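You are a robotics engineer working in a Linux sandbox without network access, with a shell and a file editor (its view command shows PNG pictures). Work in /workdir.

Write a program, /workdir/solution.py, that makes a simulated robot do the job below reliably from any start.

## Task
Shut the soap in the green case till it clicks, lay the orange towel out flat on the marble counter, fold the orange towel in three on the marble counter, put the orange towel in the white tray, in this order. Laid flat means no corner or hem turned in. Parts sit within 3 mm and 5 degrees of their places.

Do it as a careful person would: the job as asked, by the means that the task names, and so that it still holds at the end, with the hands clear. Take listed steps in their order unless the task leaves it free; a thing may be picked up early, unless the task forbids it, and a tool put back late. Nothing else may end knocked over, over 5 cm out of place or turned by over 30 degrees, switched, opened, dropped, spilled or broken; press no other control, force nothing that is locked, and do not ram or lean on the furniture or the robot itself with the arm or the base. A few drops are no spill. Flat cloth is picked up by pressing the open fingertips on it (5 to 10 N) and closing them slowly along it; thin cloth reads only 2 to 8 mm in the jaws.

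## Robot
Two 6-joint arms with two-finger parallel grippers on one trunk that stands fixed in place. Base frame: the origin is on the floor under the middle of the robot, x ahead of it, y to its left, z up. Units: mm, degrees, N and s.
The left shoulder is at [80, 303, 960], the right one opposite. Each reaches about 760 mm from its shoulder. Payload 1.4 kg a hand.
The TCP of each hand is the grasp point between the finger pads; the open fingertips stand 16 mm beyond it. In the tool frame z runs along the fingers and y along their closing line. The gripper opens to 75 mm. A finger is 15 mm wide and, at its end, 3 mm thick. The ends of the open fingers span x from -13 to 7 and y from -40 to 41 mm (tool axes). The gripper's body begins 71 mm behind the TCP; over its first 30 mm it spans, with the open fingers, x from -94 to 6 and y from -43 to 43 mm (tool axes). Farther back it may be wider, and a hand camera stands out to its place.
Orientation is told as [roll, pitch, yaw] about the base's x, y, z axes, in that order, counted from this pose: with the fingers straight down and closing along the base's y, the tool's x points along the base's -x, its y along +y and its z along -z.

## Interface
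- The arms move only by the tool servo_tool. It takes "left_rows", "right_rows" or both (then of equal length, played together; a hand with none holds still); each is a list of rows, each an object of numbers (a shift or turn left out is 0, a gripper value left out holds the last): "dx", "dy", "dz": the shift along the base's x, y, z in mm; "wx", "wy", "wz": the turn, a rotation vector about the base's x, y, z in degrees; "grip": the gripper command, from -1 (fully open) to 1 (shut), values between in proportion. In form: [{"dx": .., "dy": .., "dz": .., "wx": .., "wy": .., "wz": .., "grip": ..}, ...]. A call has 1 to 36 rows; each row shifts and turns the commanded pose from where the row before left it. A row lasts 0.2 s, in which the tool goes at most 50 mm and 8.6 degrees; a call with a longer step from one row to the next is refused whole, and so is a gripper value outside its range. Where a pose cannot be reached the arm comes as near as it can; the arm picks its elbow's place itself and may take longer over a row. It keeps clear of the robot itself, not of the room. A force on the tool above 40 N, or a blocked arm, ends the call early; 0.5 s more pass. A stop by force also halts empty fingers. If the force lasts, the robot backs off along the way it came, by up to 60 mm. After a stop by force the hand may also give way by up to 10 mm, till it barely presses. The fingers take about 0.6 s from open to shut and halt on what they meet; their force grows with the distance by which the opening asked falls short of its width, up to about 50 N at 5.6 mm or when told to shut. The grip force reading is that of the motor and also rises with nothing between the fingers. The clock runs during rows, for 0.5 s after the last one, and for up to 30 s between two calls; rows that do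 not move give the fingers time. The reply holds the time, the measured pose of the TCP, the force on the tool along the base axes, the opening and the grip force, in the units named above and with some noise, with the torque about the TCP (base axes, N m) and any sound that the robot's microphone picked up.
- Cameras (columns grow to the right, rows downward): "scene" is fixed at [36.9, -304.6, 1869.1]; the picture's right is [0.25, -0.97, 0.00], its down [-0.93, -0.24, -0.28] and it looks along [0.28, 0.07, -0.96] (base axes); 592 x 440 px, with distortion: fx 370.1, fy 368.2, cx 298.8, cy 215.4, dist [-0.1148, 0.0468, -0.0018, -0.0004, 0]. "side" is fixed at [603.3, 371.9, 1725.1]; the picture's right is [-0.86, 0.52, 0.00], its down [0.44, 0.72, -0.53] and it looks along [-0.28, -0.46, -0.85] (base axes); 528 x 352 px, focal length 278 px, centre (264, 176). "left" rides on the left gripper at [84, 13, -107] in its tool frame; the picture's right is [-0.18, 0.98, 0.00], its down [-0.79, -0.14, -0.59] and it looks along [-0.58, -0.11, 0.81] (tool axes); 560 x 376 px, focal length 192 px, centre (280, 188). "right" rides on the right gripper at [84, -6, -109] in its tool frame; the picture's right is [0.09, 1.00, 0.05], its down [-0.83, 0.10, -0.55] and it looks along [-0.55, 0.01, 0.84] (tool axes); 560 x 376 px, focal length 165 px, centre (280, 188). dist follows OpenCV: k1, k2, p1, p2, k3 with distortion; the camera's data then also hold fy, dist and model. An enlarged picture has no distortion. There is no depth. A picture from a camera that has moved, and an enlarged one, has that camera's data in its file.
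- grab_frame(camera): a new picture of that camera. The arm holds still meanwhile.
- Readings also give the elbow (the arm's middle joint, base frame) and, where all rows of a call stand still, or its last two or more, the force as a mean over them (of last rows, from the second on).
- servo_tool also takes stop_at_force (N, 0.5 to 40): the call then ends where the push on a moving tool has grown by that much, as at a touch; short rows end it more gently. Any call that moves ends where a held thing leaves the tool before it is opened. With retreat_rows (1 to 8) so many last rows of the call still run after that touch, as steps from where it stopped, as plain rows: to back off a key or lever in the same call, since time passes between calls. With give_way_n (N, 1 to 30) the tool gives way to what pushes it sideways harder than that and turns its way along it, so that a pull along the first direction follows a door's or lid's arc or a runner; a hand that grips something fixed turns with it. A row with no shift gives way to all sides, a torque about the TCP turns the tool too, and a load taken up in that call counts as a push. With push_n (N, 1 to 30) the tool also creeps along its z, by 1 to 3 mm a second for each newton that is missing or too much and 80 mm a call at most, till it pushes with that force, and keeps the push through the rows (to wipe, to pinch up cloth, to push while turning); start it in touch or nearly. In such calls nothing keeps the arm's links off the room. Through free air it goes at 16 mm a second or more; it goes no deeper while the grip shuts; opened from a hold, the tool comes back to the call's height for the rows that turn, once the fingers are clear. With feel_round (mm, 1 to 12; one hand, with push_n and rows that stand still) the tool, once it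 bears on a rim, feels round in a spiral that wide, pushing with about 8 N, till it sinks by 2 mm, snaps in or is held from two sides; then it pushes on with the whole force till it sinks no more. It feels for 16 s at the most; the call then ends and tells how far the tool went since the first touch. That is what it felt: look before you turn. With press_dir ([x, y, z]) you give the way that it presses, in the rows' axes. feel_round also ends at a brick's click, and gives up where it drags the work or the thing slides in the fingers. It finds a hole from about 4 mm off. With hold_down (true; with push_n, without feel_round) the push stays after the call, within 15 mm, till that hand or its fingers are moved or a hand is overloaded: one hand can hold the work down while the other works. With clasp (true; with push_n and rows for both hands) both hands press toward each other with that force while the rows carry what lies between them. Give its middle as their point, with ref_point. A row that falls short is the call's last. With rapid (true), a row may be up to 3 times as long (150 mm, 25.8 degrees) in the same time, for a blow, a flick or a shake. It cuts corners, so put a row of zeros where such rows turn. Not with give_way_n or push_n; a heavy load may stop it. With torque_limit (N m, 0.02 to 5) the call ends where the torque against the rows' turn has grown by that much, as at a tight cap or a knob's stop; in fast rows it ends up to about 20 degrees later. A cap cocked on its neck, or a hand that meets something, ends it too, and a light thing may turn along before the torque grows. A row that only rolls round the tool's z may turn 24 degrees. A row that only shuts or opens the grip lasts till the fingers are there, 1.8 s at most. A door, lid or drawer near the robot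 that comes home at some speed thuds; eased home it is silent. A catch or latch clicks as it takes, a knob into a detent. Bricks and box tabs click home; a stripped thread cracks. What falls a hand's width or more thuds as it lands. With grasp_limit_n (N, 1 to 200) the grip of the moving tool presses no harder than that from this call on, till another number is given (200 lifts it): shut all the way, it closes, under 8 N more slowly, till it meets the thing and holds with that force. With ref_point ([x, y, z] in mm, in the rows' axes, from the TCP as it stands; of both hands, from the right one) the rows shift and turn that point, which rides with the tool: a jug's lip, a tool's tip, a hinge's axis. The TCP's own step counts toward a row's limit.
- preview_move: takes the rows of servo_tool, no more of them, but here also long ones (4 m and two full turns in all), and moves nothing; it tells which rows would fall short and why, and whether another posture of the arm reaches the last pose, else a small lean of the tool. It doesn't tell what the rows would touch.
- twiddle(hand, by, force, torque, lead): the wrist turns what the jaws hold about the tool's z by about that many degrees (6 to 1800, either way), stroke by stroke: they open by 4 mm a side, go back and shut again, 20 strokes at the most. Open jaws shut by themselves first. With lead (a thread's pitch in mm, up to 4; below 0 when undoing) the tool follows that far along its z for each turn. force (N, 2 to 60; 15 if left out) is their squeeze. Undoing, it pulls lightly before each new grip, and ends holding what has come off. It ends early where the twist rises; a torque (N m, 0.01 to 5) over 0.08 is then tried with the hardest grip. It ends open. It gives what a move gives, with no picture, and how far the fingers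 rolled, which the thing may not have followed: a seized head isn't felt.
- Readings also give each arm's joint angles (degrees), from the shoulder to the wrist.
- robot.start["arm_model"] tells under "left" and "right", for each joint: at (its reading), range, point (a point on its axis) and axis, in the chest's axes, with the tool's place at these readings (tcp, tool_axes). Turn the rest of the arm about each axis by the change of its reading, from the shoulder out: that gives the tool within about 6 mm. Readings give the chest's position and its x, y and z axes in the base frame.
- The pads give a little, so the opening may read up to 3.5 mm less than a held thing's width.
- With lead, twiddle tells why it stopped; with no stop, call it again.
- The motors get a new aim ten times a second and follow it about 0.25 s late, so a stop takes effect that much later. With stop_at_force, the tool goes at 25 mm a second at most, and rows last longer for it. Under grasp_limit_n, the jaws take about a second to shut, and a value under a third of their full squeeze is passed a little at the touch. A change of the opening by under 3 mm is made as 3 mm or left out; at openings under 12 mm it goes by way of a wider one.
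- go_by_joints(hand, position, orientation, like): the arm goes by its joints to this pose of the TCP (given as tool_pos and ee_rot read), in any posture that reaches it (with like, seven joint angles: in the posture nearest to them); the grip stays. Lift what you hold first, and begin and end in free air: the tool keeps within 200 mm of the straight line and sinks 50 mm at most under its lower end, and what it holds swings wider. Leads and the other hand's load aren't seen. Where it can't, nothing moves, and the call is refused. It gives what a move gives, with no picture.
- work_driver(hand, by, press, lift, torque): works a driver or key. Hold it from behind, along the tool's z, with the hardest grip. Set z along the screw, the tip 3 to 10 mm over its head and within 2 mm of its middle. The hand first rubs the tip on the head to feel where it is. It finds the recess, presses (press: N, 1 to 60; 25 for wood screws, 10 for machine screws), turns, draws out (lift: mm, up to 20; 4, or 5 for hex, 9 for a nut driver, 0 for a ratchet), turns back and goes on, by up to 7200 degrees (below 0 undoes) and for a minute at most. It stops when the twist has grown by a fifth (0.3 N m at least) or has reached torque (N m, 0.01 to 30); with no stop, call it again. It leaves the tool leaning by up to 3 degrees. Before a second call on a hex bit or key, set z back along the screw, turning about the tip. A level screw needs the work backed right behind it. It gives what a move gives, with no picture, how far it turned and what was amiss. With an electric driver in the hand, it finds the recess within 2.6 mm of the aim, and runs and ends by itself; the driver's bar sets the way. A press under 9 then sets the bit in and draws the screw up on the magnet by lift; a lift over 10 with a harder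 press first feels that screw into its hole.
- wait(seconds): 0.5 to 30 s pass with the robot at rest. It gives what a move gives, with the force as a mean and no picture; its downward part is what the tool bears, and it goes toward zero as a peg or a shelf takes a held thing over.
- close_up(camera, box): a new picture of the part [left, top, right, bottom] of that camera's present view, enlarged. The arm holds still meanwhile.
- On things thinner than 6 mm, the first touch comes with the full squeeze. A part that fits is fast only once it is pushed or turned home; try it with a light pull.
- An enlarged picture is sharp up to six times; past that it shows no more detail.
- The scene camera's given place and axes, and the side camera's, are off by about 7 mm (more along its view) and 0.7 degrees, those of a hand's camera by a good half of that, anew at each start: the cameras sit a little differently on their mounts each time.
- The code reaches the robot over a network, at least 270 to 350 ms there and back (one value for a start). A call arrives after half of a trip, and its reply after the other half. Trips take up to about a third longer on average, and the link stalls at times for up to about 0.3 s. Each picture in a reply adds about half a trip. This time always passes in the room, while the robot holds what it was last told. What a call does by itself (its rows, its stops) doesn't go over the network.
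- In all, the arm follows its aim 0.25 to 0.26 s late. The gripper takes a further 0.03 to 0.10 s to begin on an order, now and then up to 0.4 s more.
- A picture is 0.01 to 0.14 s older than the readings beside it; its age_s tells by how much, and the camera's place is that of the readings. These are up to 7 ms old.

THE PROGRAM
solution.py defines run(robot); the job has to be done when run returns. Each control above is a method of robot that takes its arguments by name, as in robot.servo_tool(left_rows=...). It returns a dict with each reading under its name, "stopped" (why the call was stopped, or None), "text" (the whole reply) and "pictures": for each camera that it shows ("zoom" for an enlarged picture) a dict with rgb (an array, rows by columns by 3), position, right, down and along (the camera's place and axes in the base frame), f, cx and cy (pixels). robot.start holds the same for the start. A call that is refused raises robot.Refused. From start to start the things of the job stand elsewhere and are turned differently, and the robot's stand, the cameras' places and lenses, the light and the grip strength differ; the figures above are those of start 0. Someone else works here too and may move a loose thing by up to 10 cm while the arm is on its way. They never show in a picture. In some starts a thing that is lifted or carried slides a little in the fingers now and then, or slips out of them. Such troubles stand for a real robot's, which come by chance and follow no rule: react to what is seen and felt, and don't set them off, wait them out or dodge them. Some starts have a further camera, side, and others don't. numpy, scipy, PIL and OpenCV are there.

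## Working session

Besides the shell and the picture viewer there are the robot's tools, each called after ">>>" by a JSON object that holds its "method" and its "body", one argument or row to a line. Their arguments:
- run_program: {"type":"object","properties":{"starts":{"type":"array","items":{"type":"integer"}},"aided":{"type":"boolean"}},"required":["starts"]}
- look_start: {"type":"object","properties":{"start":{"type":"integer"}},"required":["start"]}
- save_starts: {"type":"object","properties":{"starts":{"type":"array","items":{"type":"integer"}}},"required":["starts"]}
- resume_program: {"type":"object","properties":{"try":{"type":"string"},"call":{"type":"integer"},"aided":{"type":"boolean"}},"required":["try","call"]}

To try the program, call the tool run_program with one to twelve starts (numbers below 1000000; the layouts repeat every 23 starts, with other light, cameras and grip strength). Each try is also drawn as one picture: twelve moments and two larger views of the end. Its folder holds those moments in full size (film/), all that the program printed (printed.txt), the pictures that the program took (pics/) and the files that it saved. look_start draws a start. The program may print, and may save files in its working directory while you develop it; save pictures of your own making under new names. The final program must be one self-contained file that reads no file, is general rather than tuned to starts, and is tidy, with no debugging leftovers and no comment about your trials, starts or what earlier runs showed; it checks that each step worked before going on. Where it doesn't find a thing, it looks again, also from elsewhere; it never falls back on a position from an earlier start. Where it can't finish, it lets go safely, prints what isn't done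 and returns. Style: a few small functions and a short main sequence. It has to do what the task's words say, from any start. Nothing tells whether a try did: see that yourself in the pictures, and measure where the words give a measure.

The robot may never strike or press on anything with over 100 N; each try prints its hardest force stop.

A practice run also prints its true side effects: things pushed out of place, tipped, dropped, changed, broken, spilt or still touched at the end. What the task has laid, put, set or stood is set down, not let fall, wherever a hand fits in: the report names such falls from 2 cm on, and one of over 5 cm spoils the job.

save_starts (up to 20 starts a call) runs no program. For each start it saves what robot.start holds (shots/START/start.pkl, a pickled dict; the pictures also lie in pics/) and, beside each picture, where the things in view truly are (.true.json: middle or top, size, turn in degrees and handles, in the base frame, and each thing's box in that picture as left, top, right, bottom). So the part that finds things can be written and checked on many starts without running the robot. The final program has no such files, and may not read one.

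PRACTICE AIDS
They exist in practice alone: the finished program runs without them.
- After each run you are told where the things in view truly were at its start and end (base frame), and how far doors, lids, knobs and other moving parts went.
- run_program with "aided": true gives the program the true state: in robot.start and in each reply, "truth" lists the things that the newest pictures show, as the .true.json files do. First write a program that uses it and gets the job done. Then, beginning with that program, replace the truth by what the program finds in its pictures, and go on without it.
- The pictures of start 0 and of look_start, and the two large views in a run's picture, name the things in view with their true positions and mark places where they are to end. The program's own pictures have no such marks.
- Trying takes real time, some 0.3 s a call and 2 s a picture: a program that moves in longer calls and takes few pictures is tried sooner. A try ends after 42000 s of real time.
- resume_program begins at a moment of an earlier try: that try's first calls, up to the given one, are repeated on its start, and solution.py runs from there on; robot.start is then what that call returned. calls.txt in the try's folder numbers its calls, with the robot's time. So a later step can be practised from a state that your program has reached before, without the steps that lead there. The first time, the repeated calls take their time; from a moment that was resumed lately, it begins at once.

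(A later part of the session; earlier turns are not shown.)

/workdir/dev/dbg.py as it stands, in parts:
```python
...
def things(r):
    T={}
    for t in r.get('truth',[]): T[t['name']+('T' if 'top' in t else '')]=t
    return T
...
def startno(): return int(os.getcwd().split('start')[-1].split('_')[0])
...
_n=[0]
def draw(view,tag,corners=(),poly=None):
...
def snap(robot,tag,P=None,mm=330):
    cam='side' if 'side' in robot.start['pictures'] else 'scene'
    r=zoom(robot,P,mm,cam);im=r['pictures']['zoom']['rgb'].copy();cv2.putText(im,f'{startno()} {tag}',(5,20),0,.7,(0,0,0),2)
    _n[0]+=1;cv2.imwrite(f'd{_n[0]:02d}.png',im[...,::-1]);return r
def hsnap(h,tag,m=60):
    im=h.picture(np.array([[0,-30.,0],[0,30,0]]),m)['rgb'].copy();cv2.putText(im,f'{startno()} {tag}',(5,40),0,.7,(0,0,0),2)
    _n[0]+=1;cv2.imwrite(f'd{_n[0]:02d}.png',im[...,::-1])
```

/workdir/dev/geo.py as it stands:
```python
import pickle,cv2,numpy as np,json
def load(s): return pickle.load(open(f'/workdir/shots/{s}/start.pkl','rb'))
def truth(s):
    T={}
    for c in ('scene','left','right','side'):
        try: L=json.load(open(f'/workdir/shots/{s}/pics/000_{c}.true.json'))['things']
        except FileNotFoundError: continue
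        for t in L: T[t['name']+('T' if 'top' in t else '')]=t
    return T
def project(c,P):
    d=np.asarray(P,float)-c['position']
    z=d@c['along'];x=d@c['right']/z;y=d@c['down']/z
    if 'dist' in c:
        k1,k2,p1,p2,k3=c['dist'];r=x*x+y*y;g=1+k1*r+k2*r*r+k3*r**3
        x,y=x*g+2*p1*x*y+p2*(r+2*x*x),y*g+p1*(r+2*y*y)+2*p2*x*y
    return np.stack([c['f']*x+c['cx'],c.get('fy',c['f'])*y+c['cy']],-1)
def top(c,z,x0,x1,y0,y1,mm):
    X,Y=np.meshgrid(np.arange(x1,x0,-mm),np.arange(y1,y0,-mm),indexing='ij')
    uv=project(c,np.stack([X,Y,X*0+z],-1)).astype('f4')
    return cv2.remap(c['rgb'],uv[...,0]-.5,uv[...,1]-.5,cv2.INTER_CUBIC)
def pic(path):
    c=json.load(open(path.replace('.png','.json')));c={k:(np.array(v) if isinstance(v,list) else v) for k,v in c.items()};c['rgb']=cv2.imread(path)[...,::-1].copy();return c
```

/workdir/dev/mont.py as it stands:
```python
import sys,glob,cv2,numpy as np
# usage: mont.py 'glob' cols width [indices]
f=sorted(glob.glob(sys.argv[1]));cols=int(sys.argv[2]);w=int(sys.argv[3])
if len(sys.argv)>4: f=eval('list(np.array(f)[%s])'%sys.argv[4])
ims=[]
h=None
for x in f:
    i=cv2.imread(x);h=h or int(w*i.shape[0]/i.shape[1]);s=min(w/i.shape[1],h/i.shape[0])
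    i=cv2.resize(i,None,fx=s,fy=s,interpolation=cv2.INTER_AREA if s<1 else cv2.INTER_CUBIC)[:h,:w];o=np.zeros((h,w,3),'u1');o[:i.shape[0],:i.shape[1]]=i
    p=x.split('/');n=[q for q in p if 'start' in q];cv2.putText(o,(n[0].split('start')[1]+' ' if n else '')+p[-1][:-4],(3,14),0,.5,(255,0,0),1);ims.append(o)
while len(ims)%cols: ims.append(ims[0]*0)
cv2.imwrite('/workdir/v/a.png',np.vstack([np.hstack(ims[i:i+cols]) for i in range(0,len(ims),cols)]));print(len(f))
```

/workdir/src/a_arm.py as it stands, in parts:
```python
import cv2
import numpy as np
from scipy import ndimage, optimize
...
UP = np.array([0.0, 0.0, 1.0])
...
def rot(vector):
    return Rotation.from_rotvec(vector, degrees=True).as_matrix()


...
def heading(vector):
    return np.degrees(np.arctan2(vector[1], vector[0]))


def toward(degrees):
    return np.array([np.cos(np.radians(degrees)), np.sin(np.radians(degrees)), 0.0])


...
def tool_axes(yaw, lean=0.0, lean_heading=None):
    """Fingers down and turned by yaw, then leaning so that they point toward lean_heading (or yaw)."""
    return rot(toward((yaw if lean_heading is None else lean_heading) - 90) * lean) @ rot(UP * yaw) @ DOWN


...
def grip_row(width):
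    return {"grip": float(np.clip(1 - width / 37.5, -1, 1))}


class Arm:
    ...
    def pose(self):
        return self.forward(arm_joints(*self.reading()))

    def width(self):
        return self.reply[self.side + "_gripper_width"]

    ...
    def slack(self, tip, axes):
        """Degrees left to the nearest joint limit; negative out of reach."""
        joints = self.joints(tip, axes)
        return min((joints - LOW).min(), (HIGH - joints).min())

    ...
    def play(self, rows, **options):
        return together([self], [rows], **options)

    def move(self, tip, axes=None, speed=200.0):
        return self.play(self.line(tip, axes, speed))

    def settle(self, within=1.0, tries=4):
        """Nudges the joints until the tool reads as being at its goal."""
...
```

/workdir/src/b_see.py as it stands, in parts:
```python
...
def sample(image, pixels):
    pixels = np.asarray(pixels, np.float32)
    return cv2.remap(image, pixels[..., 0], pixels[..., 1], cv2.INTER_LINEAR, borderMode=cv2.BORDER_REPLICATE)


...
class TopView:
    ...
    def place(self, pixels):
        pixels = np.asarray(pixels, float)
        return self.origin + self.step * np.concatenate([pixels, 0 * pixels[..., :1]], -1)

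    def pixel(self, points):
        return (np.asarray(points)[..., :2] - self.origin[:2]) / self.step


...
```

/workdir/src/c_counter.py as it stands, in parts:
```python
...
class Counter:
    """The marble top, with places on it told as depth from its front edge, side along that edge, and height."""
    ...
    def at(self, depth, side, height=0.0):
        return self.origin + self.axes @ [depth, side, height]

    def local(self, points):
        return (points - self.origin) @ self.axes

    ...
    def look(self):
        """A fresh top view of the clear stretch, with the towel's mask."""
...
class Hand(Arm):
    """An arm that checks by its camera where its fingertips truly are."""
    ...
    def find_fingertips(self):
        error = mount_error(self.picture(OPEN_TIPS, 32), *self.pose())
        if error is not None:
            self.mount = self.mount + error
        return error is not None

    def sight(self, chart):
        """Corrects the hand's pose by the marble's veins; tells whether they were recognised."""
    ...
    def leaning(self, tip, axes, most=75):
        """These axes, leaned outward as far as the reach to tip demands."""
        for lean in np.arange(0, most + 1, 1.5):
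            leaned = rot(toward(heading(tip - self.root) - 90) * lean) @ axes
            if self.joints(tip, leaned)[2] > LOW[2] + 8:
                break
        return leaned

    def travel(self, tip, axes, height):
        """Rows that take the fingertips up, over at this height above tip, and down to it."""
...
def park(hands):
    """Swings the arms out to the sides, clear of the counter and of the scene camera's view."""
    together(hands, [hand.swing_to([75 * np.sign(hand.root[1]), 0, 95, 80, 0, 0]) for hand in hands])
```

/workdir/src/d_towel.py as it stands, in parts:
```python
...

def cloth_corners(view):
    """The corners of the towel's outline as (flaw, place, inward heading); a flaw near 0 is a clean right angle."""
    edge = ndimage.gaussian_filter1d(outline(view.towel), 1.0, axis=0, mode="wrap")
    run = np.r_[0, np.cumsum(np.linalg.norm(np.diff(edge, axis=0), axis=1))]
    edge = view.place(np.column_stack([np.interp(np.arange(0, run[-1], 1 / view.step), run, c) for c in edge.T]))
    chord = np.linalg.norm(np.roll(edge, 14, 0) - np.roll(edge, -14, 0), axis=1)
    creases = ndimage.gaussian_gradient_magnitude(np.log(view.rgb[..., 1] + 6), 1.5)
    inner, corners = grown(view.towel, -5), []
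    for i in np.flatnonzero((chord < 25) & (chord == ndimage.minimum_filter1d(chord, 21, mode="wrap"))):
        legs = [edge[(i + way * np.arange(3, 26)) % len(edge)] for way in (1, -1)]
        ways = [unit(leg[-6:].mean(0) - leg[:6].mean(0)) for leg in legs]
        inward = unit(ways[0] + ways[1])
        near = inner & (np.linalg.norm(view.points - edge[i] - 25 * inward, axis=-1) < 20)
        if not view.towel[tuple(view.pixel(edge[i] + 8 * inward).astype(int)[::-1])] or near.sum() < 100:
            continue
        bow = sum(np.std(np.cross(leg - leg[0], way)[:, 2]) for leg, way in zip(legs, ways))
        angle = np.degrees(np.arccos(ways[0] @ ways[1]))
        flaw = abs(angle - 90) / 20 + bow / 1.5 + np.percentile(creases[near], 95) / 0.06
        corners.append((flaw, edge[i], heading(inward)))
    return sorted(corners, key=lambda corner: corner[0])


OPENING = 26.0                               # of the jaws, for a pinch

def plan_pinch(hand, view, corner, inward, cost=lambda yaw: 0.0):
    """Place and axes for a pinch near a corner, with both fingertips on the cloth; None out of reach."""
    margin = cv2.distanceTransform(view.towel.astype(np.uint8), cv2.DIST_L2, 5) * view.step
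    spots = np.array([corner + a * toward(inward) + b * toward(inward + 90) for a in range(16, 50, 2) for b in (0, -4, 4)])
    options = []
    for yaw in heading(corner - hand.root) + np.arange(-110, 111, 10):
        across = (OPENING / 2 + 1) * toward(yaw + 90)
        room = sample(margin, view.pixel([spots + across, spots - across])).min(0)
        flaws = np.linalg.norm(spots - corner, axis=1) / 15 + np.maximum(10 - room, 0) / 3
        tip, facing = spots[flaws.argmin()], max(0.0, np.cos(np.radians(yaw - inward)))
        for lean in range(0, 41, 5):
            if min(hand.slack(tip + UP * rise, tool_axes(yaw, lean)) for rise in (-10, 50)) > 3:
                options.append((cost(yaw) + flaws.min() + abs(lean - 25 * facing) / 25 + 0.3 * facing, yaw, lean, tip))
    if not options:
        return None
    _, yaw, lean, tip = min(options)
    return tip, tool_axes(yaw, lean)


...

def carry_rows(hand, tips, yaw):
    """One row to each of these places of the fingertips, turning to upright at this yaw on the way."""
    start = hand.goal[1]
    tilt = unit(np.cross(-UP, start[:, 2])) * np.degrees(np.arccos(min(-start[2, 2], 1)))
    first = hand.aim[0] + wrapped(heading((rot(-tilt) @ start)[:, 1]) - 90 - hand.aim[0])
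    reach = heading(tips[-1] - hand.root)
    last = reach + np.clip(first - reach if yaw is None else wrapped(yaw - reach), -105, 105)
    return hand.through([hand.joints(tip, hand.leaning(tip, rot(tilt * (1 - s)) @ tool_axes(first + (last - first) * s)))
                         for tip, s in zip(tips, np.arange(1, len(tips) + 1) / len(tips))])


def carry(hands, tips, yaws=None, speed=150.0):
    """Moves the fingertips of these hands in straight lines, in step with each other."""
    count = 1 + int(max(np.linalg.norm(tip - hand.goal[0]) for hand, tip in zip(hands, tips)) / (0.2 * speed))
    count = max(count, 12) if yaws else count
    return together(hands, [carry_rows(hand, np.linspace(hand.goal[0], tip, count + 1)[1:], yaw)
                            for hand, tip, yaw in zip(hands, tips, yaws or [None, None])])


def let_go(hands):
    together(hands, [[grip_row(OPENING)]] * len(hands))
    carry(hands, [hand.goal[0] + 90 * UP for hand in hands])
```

>>> {"method": "run_program", "body": {
  "starts": [1,2,5,8],
  "aided": true
}}

```text
start 1: the program crashed; ended at 79 s after 44 calls; force stops 0; side effects: wash towel is still touched; picture: runs/016_start1/film.png
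truly, at the start (base frame, mm): green soap case middle [397.0, 104.0, 773.0], turned 7.0 degrees; small soap cake middle [306.0, 69.0, 775.0], turned 83.0 degrees; soap case lid middle [517.0, 72.0, 772.0], turned -123.0 degrees; orange towel middle [493.0, -447.0, 776.0], its own corners [[440.0, -370.0, 761.0], [573.0, -432.0, 761.0], [657.0, -418.0, 764.0], [407.0, -536.0, 764.0]], 33% lying open; marble counter top [404.0, 146.0, 758.0], turned -84.0 degrees; white tray top [416.0, 310.0, 762.0], turned 5.0 degrees; white tray middle [416.0, 310.0, 770.0], turned 5.0 degrees; tablet middle [540.0, -227.0, 764.0], turned -32.0 degrees; tablet middle [564.0, -189.0, 764.0], turned -32.0 degrees; blue face flannel middle [534.0, 552.0, 763.0], its own corners [[514.0, 460.0, 761.0], [515.0, 462.0, 766.0], [483.0, 626.0, 766.0], [480.0, 626.0, 761.0]], 56% lying open; tablet counting tray middle [581.0, -199.0, 763.0], turned -122.0 degrees; tablet middle [574.0, -248.0, 764.0], turned -32.0 degrees; tablet middle [588.0, -151.0, 764.0], turned -32.0 degrees; tablet middle [598.0, -210.0, 764.0], turned -32.0 degrees; soap board middle [406.0, 117.0, 761.0], turned 1.0 degrees; comb middle [588.0, 367.0, 760.0], turned -86.0 degrees
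truly, at the end (base frame, mm): green soap case middle [404.0, 100.0, 773.0], turned 17.0 degrees; small soap cake middle [306.0, 69.0, 775.0], turned 83.0 degrees; soap case lid middle [517.0, 72.0, 772.0], turned -123.0 degrees; orange towel middle [371.0, -132.0, 773.0], its own corners [[297.0, -182.0, 762.0], [423.0, -76.0, 760.0], [374.0, 55.0, 772.0], [496.0, -259.0, 778.0]], 40% lying open; marble counter top [404.0, 146.0, 758.0], turned -84.0 degrees; white tray top [416.0, 310.0, 762.0], turned 5.0 degrees; soap board middle [406.0, 117.0, 761.0], turned 1.0 degrees; top hearing drawer middle [458.0, -64.0, 576.0], slid to 0.0 (shut 0.0, open 380.0); tablet crusher middle [635.0, 64.0, 791.0], turned 12.0 degrees; white tray middle [416.0, 310.0, 770.0], turned 5.0 degrees; tablet middle [588.0, -151.0, 764.0], turned -32.0 degrees; crusher lever middle [619.0, 136.0, 902.0], turned to 80.0 degrees (shut 0.0, open 80.0); tablet middle [564.0, -189.0, 764.0], turned -32.0 degrees; tablet middle [540.0, -227.0, 764.0], turned -32.0 degrees; tablet counting tray middle [581.0, -199.0, 763.0], turned -122.0 degrees; tablet middle [622.0, -172.0, 764.0], turned -32.0 degrees
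truly, parts that move: top hearing drawer slides from 0 (shut) to 380 (open) mm: 0 at the start, 0 to 0 on the way, 0 at the end; saturday lid turns from 0 (shut) to 115 (open) degrees: -0 at the start, -0 to -0 on the way, -0 at the end; friday lid turns from 0 (shut) to 115 (open) degrees: -0 at the start, -0 to -0 on the way, -0 at the end; water thermometer power button slides from 0 (shut) to 3 (open) mm: -0 at the start, -0 to -0 on the way, -0 at the end; crusher lever turns from 0 (shut) to 80 (open) degrees: 80 at the start, 80 to 80 on the way, 80 at the end
start 0.33 812.0 [[138, -360, -4], [264, -434, -4], [349, -428, -1], [89, -522, -1]]
True [-1.6 -0.4 -3.9]
  sight left 132 [ 5.  14.3 12.5] [2.5 2.3 3.3]
True [-0.5 -4.7  2.5]
  sight right 213 [-2.3 -8.2 12.9] [-0.8  4.3  5.8]
corner 2 3.1 [ 0. -7.  1.] -138
  no sight None
  pinch right yaw -72 lean 35 err [10.  -2.2 18.3] 7.8 w 3.5
moved 0.4 802.0 [[14, -159, -3], [149, -65, -5], [91, 75, 19], [204, -255, 13]]
corner 2 1.4 [ -2.   8. -19.] -69
  sight left 63 [-1.9 -4.7  7.7] [1.1 0.6 1.3]
  pinch left yaw 41 lean 1 err [ 4.  -4.1 12.5] 12.7 w 0.0
Traceback (most recent call last):
  File "solution.py", line 23, in run
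    dl=take(L,2);dr=take(R,3)
  File "solution.py", line 18, in take
    if not pinch(h,C.view,*plan_pinch(h,C.view,c[1],c[2]),hook=lambda t:hsnap(h,t)): raise Failed('miss')
                                                                                     ^^^^^^^^^^^^^^^^^^^^
a_arm.Failed: miss

start 2: the program crashed; ended at 67 s after 38 calls; force stops 0; side effects: wash towel is still touched; picture: runs/016_start2/film.png
truly, at the start (base frame, mm): green soap case middle [408.0, 227.0, 780.0], turned -20.0 degrees; small soap cake middle [329.0, 234.0, 781.0], turned -12.0 degrees; soap case lid middle [497.0, 213.0, 780.0], turned -7.0 degrees; orange towel middle [452.0, -304.0, 783.0], its own corners [[411.0, -213.0, 767.0], [531.0, -300.0, 767.0], [613.0, -312.0, 772.0], [331.0, -389.0, 767.0]], 36% lying open; marble counter top [416.0, 264.0, 765.0], turned -87.0 degrees; white tray top [418.0, 451.0, 768.0], turned 3.0 degrees; white tray middle [418.0, 451.0, 777.0], turned 3.0 degrees; tablet middle [571.0, -156.0, 771.0], turned 10.0 degrees; soap board middle [426.0, 216.0, 767.0], turned -11.0 degrees; tablet counting tray middle [583.0, -108.0, 769.0], turned -80.0 degrees; tablet middle [603.0, -105.0, 771.0], turned 10.0 degrees; tablet middle [610.0, -149.0, 771.0], turned 10.0 degrees; blue face flannel middle [567.0, 662.0, 770.0], its own corners [[542.0, 572.0, 767.0], [543.0, 573.0, 773.0], [520.0, 739.0, 773.0], [516.0, 739.0, 767.0]], 56% lying open; medicine cup middle [594.0, -257.0, 785.0], turned 3.0 degrees; top tablet drawer middle [393.0, 478.0, 582.0], slid to 42.6 (shut 0.0, open 380.0); comb middle [623.0, 479.0, 767.0], turned -89.0 degrees
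truly, at the end (base frame, mm): green soap case middle [408.0, 227.0, 780.0], turned -20.0 degrees; small soap cake middle [329.0, 234.0, 781.0], turned -12.0 degrees; soap case lid middle [497.0, 213.0, 780.0], turned -7.0 degrees; orange towel middle [385.0, -82.0, 777.0], its own corners [[295.0, -160.0, 774.0], [414.0, 3.0, 767.0], [388.0, 123.0, 774.0], [501.0, -230.0, 770.0]], 48% lying open; marble counter top [416.0, 264.0, 765.0], turned -87.0 degrees; white tray top [418.0, 451.0, 768.0], turned 3.0 degrees; soap board middle [426.0, 216.0, 767.0], turned -11.0 degrees; top hearing drawer middle [461.0, 51.0, 582.0], slid to 0.0 (shut 0.0, open 380.0); tablet middle [555.0, -67.0, 771.0], turned 10.0 degrees; tablet middle [595.0, -60.0, 771.0], turned 10.0 degrees; tablet crusher middle [643.0, 117.0, 797.0], turned -19.0 degrees; tablet middle [563.0, -112.0, 771.0], turned 10.0 degrees; tablet counting tray middle [583.0, -108.0, 769.0], turned -80.0 degrees; tablet middle [603.0, -105.0, 771.0], turned 10.0 degrees; tablet middle [571.0, -156.0, 771.0], turned 10.0 degrees; tablet middle [610.0, -149.0, 771.0], turned 10.0 degrees
truly, parts that move: top tablet drawer slides from 0 (shut) to 380 (open) mm: 42.6 at the start, 42.6 to 42.6 on the way, 42.6 at the end; top hearing drawer slides from 0 (shut) to 380 (open) mm: 0 at the start, 0 to 0 on the way, 0 at the end; crusher lever turns from 0 (shut) to 80 (open) degrees: 80 at the start, 80 to 80 on the way, 80 at the end; sunday lid turns from 0 (shut) to 115 (open) degrees: -0 at the start, -0 to -0 on the way, -0 at the end; monday lid turns from 0 (shut) to 115 (open) degrees: -0 at the start, -0 to -0 on the way, -0 at the end; tuesday lid turns from 0 (shut) to 115 (open) degrees: -0 at the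 start, -0 to -0 on the way, -0 at the end; saturday lid turns from 0 (shut) to 115 (open) degrees: -0 at the start, -0 to -0 on the way, -0 at the end; friday lid turns from 0 (shut) to 115 (open) degrees: -0 at the start, -0 to -0 on the way, -0 at the end
start 0.36 821.0 [[131, -206, 2], [247, -298, 2], [328, -314, 7], [43, -378, 2]]
True [-7.7  2.8  3.1]
  sight left 162 [-3.3  8.6  4.8] [ 0.9  1.  -1.1]
True [-3.3 -3.8 -3.3]
  sight right 206 [-8.2  4.5  4.4] [ 0.  -2.   0.8]
corner 2 1.5 [-5. -6. -7.] -170
  sight right 38 [-3.4 -5.1 -5.4] [ 0.9 -0.4  0.8]
  pinch right yaw -22 lean 15 err [0.9 0.6 5. ] 5.9 w 3.4
moved 0.48 806.0 [[18, -147, 9], [145, 7, 2], [112, 133, 9], [219, -229, 5]]
corner 2 3.9 [ 2. -1. -9.] -84
  sight left 87 [ 0.5 -2.4 -0.2] [-0.3  0.  -0.1]
  pinch left yaw 21 lean 1 err [-1.2  0.3  8.7] 9.8 w 0.0
Traceback (most recent call last):
  File "solution.py", line 23, in run
    dl=take(L,2);dr=take(R,3)
  File "solution.py", line 18, in take
    if not pinch(h,C.view,*plan_pinch(h,C.view,c[1],c[2]),hook=lambda t:hsnap(h,t)): raise Failed('miss')
                                                                                     ^^^^^^^^^^^^^^^^^^^^
a_arm.Failed: miss

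start 5: the program crashed; ended at 38 s after 22 calls; force stops 0; side effects: dose cup is still touched; picture: runs/016_start5/film.png
truly, at the start (base frame, mm): green soap case middle [463.0, 137.0, 782.0], turned 6.0 degrees; small soap cake middle [373.0, 161.0, 783.0], turned -124.0 degrees; soap case lid middle [558.0, 140.0, 782.0], turned -164.0 degrees; orange towel middle [446.0, -393.0, 785.0], its own corners [[384.0, -315.0, 769.0], [524.0, -375.0, 769.0], [597.0, -343.0, 774.0], [364.0, -482.0, 772.0]], 33% lying open; marble counter top [483.0, 144.0, 766.0], turned -92.0 degrees; white tray top [509.0, 324.0, 770.0], turned -4.0 degrees; white tray middle [509.0, 324.0, 779.0], turned -4.0 degrees; tablet counting tray middle [615.0, -221.0, 771.0], turned -46.0 degrees; soap board middle [478.0, 122.0, 769.0], turned -5.0 degrees; tablet middle [632.0, -267.0, 773.0], turned 44.0 degrees; tablet middle [660.0, -239.0, 773.0], turned 44.0 degrees; medicine cup middle [608.0, -392.0, 787.0], turned -2.0 degrees
truly, at the end (base frame, mm): green soap case middle [463.0, 137.0, 782.0], turned 6.0 degrees; small soap cake middle [373.0, 161.0, 783.0], turned -124.0 degrees; soap case lid middle [558.0, 140.0, 782.0], turned -164.0 degrees; orange towel middle [446.0, -393.0, 785.0], its own corners [[385.0, -315.0, 769.0], [524.0, -375.0, 769.0], [597.0, -343.0, 774.0], [364.0, -482.0, 772.0]], 33% lying open; marble counter top [483.0, 144.0, 766.0], turned -92.0 degrees; white tray top [509.0, 324.0, 770.0], turned -4.0 degrees; medicine cup middle [615.0, -393.0, 786.0], turned -2.0 degrees; medicine cup middle [678.0, -395.0, 787.0], turned -2.0 degrees; tablet middle [632.0, -267.0, 773.0], turned 44.0 degrees; tablet middle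 [660.0, -239.0, 773.0], turned 44.0 degrees; tablet counting tray middle [615.0, -221.0, 771.0], turned -46.0 degrees; saturday lid middle [782.0, -333.0, 790.0], turned to -0.0 degrees (shut 0.0, open 115.0); friday lid middle [784.0, -305.0, 790.0], turned to -0.0 degrees (shut 0.0, open 115.0); thursday lid middle [787.0, -277.0, 790.0], turned to -0.0 degrees (shut 0.0, open 115.0); saline bottle middle [723.0, -537.0, 815.0], turned -92.0 degrees; saline bottle cap middle [723.0, -537.0, 860.0], turned -92.0 degrees
truly, parts that move: top hearing drawer slides from 0 (shut) to 380 (open) mm: 35.8 at the start, 35.8 to 35.8 on the way, 35.8 at the end; crusher lever turns from 0 (shut) to 80 (open) degrees: 80 at the start, 80 to 80 on the way, 80 at the end; tuesday lid turns from 0 (shut) to 115 (open) degrees: -0 at the start, -0 to -0 on the way, -0 at the end; wednesday lid turns from 0 (shut) to 115 (open) degrees: -0 at the start, -0 to -0 on the way, -0 at the end; saturday lid turns from 0 (shut) to 115 (open) degrees: -0 at the start, -0 to -0 on the way, -0 at the end; friday lid turns from 0 (shut) to 115 (open) degrees: -0 at the start, -0 to -0 on the way, -0 at the end; thursday lid turns from 0 (shut) to 115 (open) degrees: -0 at the start, -0 to -0 on the way, -0 at the end
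start 0.33 820.0 [[80, -317, 4], [222, -371, 4], [294, -335, 9], [67, -484, 7]]
True [-3.4  0.2  1.5]
  sight left 169 [ -4.2 -13.5  -1.5] [ 1.4 -0.7  1.3]
True [ 0.4 -1.2 -3.4]
  sight right 228 [ -6.1 -20.9   3.7] [-0.6  1.7  2. ]
corner 2 1.6 [ -3. -24.  -9.] -116
  sight right 98 [ 0.9 -3.4 -1.8] [-0.2  1.1  0.3]
  pinch right yaw -267 lean 1 err [ 5.3 -4.2 35.8] 20.2 w 0.0
Traceback (most recent call last):
  File "solution.py", line 20, in run
    d=take(R,2);p=C.local(R.goal[0])
  File "solution.py", line 18, in take
    if not pinch(h,C.view,*plan_pinch(h,C.view,c[1],c[2]),hook=lambda t:hsnap(h,t)): raise Failed('miss')
                                                                                     ^^^^^^^^^^^^^^^^^^^^
a_arm.Failed: miss

start 8: the program crashed; ended at 60 s after 33 calls; force stops 0; side effects: none; picture: runs/016_start8/film.png
truly, at the start (base frame, mm): green soap case middle [470.0, 203.0, 783.0], turned 16.0 degrees; small soap cake middle [368.0, 134.0, 785.0], turned -70.0 degrees; soap case lid middle [556.0, 167.0, 784.0], turned 14.0 degrees; orange towel middle [509.0, -360.0, 787.0], its own corners [[462.0, -275.0, 771.0], [588.0, -353.0, 770.0], [668.0, -367.0, 775.0], [392.0, -440.0, 772.0]], 33% lying open; marble counter top [472.0, 219.0, 768.0], turned -83.0 degrees; white tray top [465.0, 385.0, 772.0], turned 8.0 degrees; white tray middle [465.0, 385.0, 780.0], turned 8.0 degrees; soap board middle [467.0, 200.0, 771.0], turned 12.0 degrees; tablet counting tray middle [659.0, -135.0, 773.0], turned -60.0 degrees; tablet middle [664.0, -184.0, 775.0], turned 30.0 degrees; blue face flannel middle [599.0, 626.0, 773.0], its own corners [[579.0, 534.0, 771.0], [580.0, 536.0, 777.0], [547.0, 700.0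, 777.0], [544.0, 699.0, 771.0]], 56% lying open; tablet middle [676.0, -125.0, 775.0], turned 30.0 degrees
truly, at the end (base frame, mm): green soap case middle [470.0, 203.0, 783.0], turned 16.0 degrees; small soap cake middle [368.0, 134.0, 785.0], turned -70.0 degrees; soap case lid middle [556.0, 167.0, 784.0], turned 14.0 degrees; orange towel middle [473.0, -303.0, 786.0], its own corners [[411.0, -270.0, 771.0], [539.0, -225.0, 772.0], [442.0, -187.0, 834.0], [456.0, -478.0, 775.0]], 33% lying open; marble counter top [472.0, 219.0, 768.0], turned -83.0 degrees; white tray top [465.0, 385.0, 772.0], turned 8.0 degrees
truly, parts that move: top hearing drawer slides from 0 (shut) to 380 (open) mm: 0 at the start, 0 to 0 on the way, 0 at the end; crusher lever turns from 0 (shut) to 80 (open) degrees: 80 at the start, 80 to 80 on the way, 80 at the end; sunday lid turns from 0 (shut) to 115 (open) degrees: -0 at the start, -0 to -0 on the way, -0 at the end; saturday lid turns from 0 (shut) to 115 (open) degrees: -0 at the start, -0 to -0 on the way, -0 at the end; water thermometer power button slides from 0 (shut) to 3 (open) mm: -0 at the start, -0 to -0 on the way, -0 at the end; wednesday lid turns from 0 (shut) to 115 (open) degrees: -0 at the start, -0 to -0 on the way, -0 at the end
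start 0.33 823.0 [[77, -265, 6], [192, -358, 5], [270, -382, 10], [-12, -420, 7]]
True [-5.5 -1.5  2.7]
  sight left 146 [9.7 2.9 0.8] [-0.9 -2.5  1.7]
True [-7.8 -2.5  8.8]
  sight right 214 [11.1  9.   1.3] [ 1.2 -1.   1.9]
corner 2 1.4 [ 22.   6. -10.] -167
  sight right 46 [-0.4  4.3 -3.5] [ 0.  -0.7 -0.6]
  pinch right yaw -16 lean 30 err [ 5.5 -1.2  7.5] 4.5 w 2.4
stopped: stopped in row 7 (right hand): the held thing left the tool; the commanded 
moved 0.33 834.0 [[27, -254, 6], [160, -225, 7], [68, -175, 69], [45, -466, 10]]
corner 2 2.6 [-13. -78. -69.] -78
Traceback (most recent call last):
  File "solution.py", line 23, in run
    dl=take(L,2);dr=take(R,3)
  File "solution.py", line 18, in take
    if not pinch(h,C.view,*plan_pinch(h,C.view,c[1],c[2]),hook=lambda t:hsnap(h,t)): raise Failed('miss')
           ~~~~~^^^^^^^^^^^^^^^^^^^^^^^^^^^^^^^^^^^^^^^^^^^^^^^^^^^^^^^^^^^^^^^^^^^
TypeError: Value after * must be an iterable, not NoneType
```

```bash
cd /workdir && python dev/mont.py 'runs/016_start[1258]/d0*.png' 4 440 '[1,2,3,4,5,7,8,9,10,11,13,14,16,17,18]'
```

```text
15
```

View /workdir/v/a.png

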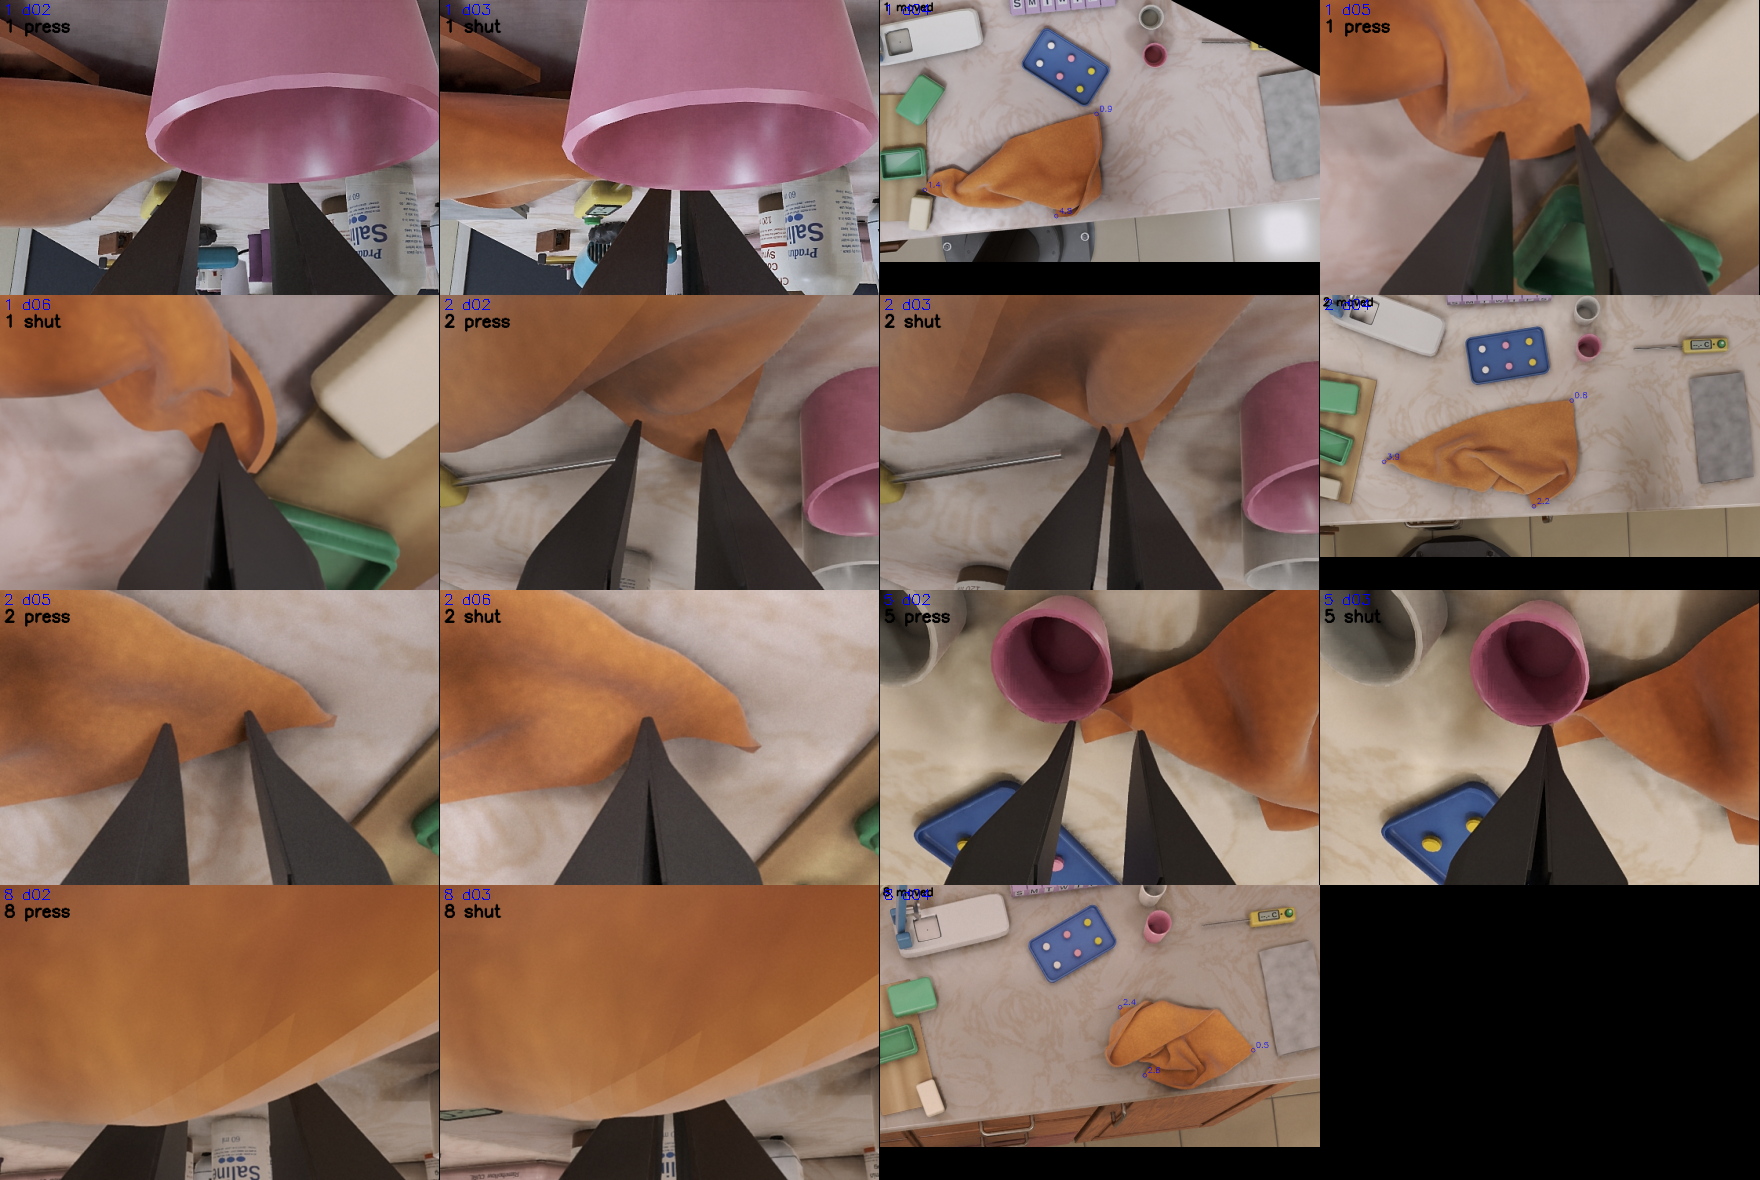

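```bash
cd /workdir && python - <<'E'
d=open('/workdir/src/d_towel.py').read()
a=d.index('def plan_pinch');b=d.index('def carry_rows')
d=d[:a]+'''def crowding(counter, tip, yaw, lean):
    """Whether the fingers, or the camera of a leaning hand, would come down on another thing."""
    ahead, aside, _ = ((counter.things - counter.local(tip)) @ rot(UP * (yaw - counter.yaw))).T
    return np.any((np.abs(aside) < 35) & (ahead < 55 - lean / 2) & (ahead > (-170 if lean > 25 else -25)))


def plan_pinch(counter, hand, corner):
    """The best Pinch near a corner, with the fingertips on the cloth; None where there is none."""
    view, options = counter.view, []
    margin = cv2.distanceTransform(view.towel.astype(np.uint8), cv2.DIST_L2, 5) * view.step
    spots = corner.place + np.array([[a, b, 0] for a in range(20, 40, 2) for b in (0, -3, 3)]) @ rot(-UP * corner.inward)
    for yaw in heading(corner.place - hand.root) + np.arange(-110, 111, 10):
        across = (OPENING / 2 + 1) * toward(yaw + 90)
        room = sample(margin, view.pixel([spots + across, spots - across]))
        flaws = np.linalg.norm(spots - corner.place, axis=1) / 30 + np.maximum(10 - room, 0).mean(0) / 6
        tip, facing = spots[flaws.argmin()], np.cos(np.radians(yaw - corner.inward))
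        flaw = flaws.min() + (1 - facing**2) * (1.0 if corner.angle > 75 else 4.0) + 0.3 * max(facing, 0)
        for lean in range(0, 41, 5):
            axes = tool_axes(yaw, lean)
            if min(hand.slack(tip + UP * rise, axes) for rise in (-10, 50)) > 3 and not crowding(counter, tip, yaw, lean):
                options.append(Pinch(flaw + abs(lean - 20 * max(facing, 0)) / 40, hand, tip, axes, yaw - corner.inward))
    return min(options, key=lambda option: option.flaw, default=None)


def pinch(counter, plan):
    """Presses the open fingertips on the cloth and shuts them along it; tells whether they hold it."""
    _, hand, tip, axes, _ = plan
    rows = hand.travel(tip + 60 * UP, axes, 70)
    hand.play([rows[0] | grip_row(OPENING)] + rows[1:])
    hand.sight(counter.view)
    hand.move(tip + 25 * UP, axes, 100)
    hand.settle(2.5, 2)
    hand.move(tip - 5 * UP, speed=50)
    DBG("press", hand, tip)
    hand.play([grip_row(0)], grasp_limit_n=40)
    DBG("shut", hand)
    return hand.width() > 1.0


'''+d[b:]
d=d.replace('''def cloth_corners(view):
    """The corners of the towel's outline as (flaw, place, inward heading); a flaw near 0 is a clean right angle."""''','''Corner = namedtuple("Corner", "flaw place inward angle")
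Pinch = namedtuple("Pinch", "flaw hand tip axes twist")      # twist: the hand's yaw against the corner's inward heading


def cloth_corners(view):
    """The corners of the towel's outline, the cleanest right angles first."""''').replace("corners.append((flaw, edge[i], heading(inward)))","corners.append(Corner(flaw, edge[i], heading(inward), angle))").replace("corner[0])","corner.flaw)")
d+='''

def draw_out(counter, plan):
    """Takes a corner and draws the towel out along the counter by it; returns where it was put down."""
    hand, (low, high) = plan.hand, counter.span
    end = counter.at(110, high - 70, 3)
    if pinch(counter, plan):
        depth, side, _ = counter.local(plan.tip)
        yaw = [plan.twist + counter.yaw - 90]
        if DBG("variant") and counter.local(counter.view.points[counter.view.towel].mean(0))[1] < high - 420:
            way = [counter.at(depth, side, 70), counter.at(110, side + 150, 80), counter.at(110, high - 190, 30), end]
        else:
            way = [counter.at(depth, side, 150), counter.at(110, high - 480, 420), counter.at(110, high - 160, 40), end]
        if all(carry([hand], [tip], yaw if i == 1 else None) for i, tip in enumerate(way)):
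            let_go([hand])
            return end
    let_go([hand])
    return None


def spread(counter, plans):
    """Takes two corners, stretches the towel between them and draws it over the front edge onto the counter."""
    hands, middle = [plan.hand for plan in plans], counter.span[1] - 245

    def both(depth, half, height, **options):
        return carry(hands, [counter.at(depth, middle + half, height), counter.at(depth, middle - half, height)], **options)

    if all(pinch(counter, plan) for plan in plans) and carry(hands, [hand.goal[0] + 100 * UP for hand in hands]):
        half = np.linalg.norm(plans[0].tip - plans[1].tip) / 2 - 10
        held = both(90, half, 290, yaws=[plan.twist + counter.yaw + way for plan, way in zip(plans, (-135, 135))])
        while held and half < 240 and 2 * half - np.linalg.norm(hands[0].pose()[0] - hands[1].pose()[0]) < 14:
            half += 8
            held = both(90, half, 290)
            print(round(2 * half), round(2 * half - np.linalg.norm(hands[0].pose()[0] - hands[1].pose()[0])), end=" | ")
        half -= 5
        held = held and both(-30, half, 270)
        DBG("snap", "hang", counter.at(50, middle, 130))
        if held and all(both(depth, half, height, speed=100) for depth, height in ((-30, 200), (150, 40), (222, 4))):
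            DBG("snap", "laid", counter.at(120, middle, 0))
            tips = [hand.goal[0] for hand in hands]
            let_go(hands)
            return tips
    let_go(hands)
    return []


def lay_out(counter, hands):
    """Works at the towel until it lies flat."""
    known = []
    for _ in range(6):
        park(hands)
        corners = cloth_corners(counter.look())
        DBG("look", counter, corners)
        if counter.view.towel.sum() > 85000 and len(corners) == 4 and corners[3].flaw < 2:
            return
        corners = [c._replace(flaw=min(c.flaw, 1.2)) if any(np.linalg.norm(c.place - k) < 55 for k in known) else c
                   for c in corners]
        plans = [[plan_pinch(counter, hand, corner) for corner in corners] for hand in hands]
        pairs = [(a.flaw + b.flaw + 0.3 * (p.flaw + q.flaw) + min(max(abs(gap - 380) - 25, 0) / 20, 1.5), p, q)
                 for a, p in zip(corners, plans[0]) for b, q in zip(corners, plans[1])
                 if p and q and (gap := np.linalg.norm(a.place - b.place)) > 270 and a.place[1] > b.place[1] + 180]
        flaw, *pair = min(pairs, key=lambda option: option[0], default=[np.inf])
        print("pair", np.round(flaw, 1))
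        if flaw < 6:
            known = spread(counter, pair)
        else:
            _, plan = min(((c.flaw + 0.3 * p.flaw, p) for c, p in zip(corners, plans[1]) if p), key=lambda option: option[0])
            end = draw_out(counter, plan)
            known = [] if end is None else [end]
'''
open('/workdir/src/d_towel.py','w').write(d)
s=open('/workdir/src/a_arm.py').read()
s=s.replace("import cv2\n","from collections import namedtuple\n\nimport cv2\n",1).replace("\nUP = ","from hooks import DBG\n\nUP = ",1)
open('/workdir/src/a_arm.py','w').write(s)
E
cat > dev/hooks.py <<'E'
import numpy as np,pickle,sys,traceback
import dbg
S={'n':0}
def DBG(what,*a):
    if what=='variant': return dbg.startno()%2
    if what=='press':
        h,tip=a;p,R=h.pose();print('  pinch',h.side,'at',S['C'].local(tip)[:2].round(),'yaw',round((h.yaw()+180)%360-180),'lean',round(np.degrees(np.arccos(-h.goal[1][2,2]*.99999))),'err',p-tip,h.reply[h.side+'_contact_force'][2],end=' ')
        if S.get('oc') is not None: d=np.linalg.norm((S['oc']-tip)[:,:2],axis=1);print('c%d %.0f'%(d.argmin(),d.min()),end=' ')
        dbg.hsnap(h,'press '+h.side)
    if what=='shut': print('w',a[0].width())
    if what=='snap': print();dbg.snap(S['robot'],a[0],a[1])
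    if what=='look':
        C,cs=a[:2];S['C']=C;v=C.view;t=dbg.things(S['robot'].grab_frame(camera='scene')).get('orange towel');S['n']+=1
        dbg.draw(v,'look %s'%(t and t['lies_open']),cs,*a[2:]);S['oc']=t and np.array(t['own_corners'])
        print('LOOK d%d'%dbg._n[0],v.towel.sum(),*([t['lies_open'],t['top_z'],C.local(S['oc']).astype(int).tolist()] if t else []))
        S.setdefault('open',[]).append(t and t['lies_open']);S['t']=t
        pickle.dump((v.rgb.astype('u1'),v.origin,C.origin,C.yaw,t),open('look%02d.pkl'%S['n'],'wb'))
def wrap(fn):
    def run(robot):
        S['robot']=robot;out=sys.stdout;sys.stdout=open('log.txt','w',buffering=1);msg=''
        try: fn(robot)
        except Exception as e: traceback.print_exc(file=sys.stdout);msg=repr(e)
        sys.stdout=out;print(S.get('open'),S.get('say',''),msg)
        if 'truth' in robot.start:
            for c in robot.start['pictures']: robot.close_up(camera=c,box=[0,0,30,20])
    return run
E
cat > solution.py <<'E'
import sys; sys.path[:0]=['/workdir/dev','/workdir/src']
from d_towel import *
from hooks import wrap
@wrap
def run(robot):
    H=L,R=Hand(robot,'left'),Hand(robot,'right');park(H)
    C=Counter(robot);C.look()
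    ys=C.span[1]-45
    for h,y in((L,ys-70),(R,ys-200)):
        p=C.at(70,y,70);h.play(h.travel(p,h.leaning(p,tool_axes(C.yaw-20)),60));print(h.find_fingertips(),h.mount);h.sight(C.view)
        park([h])
    lay_out(C,H)
E
```

```text
(no output)
```

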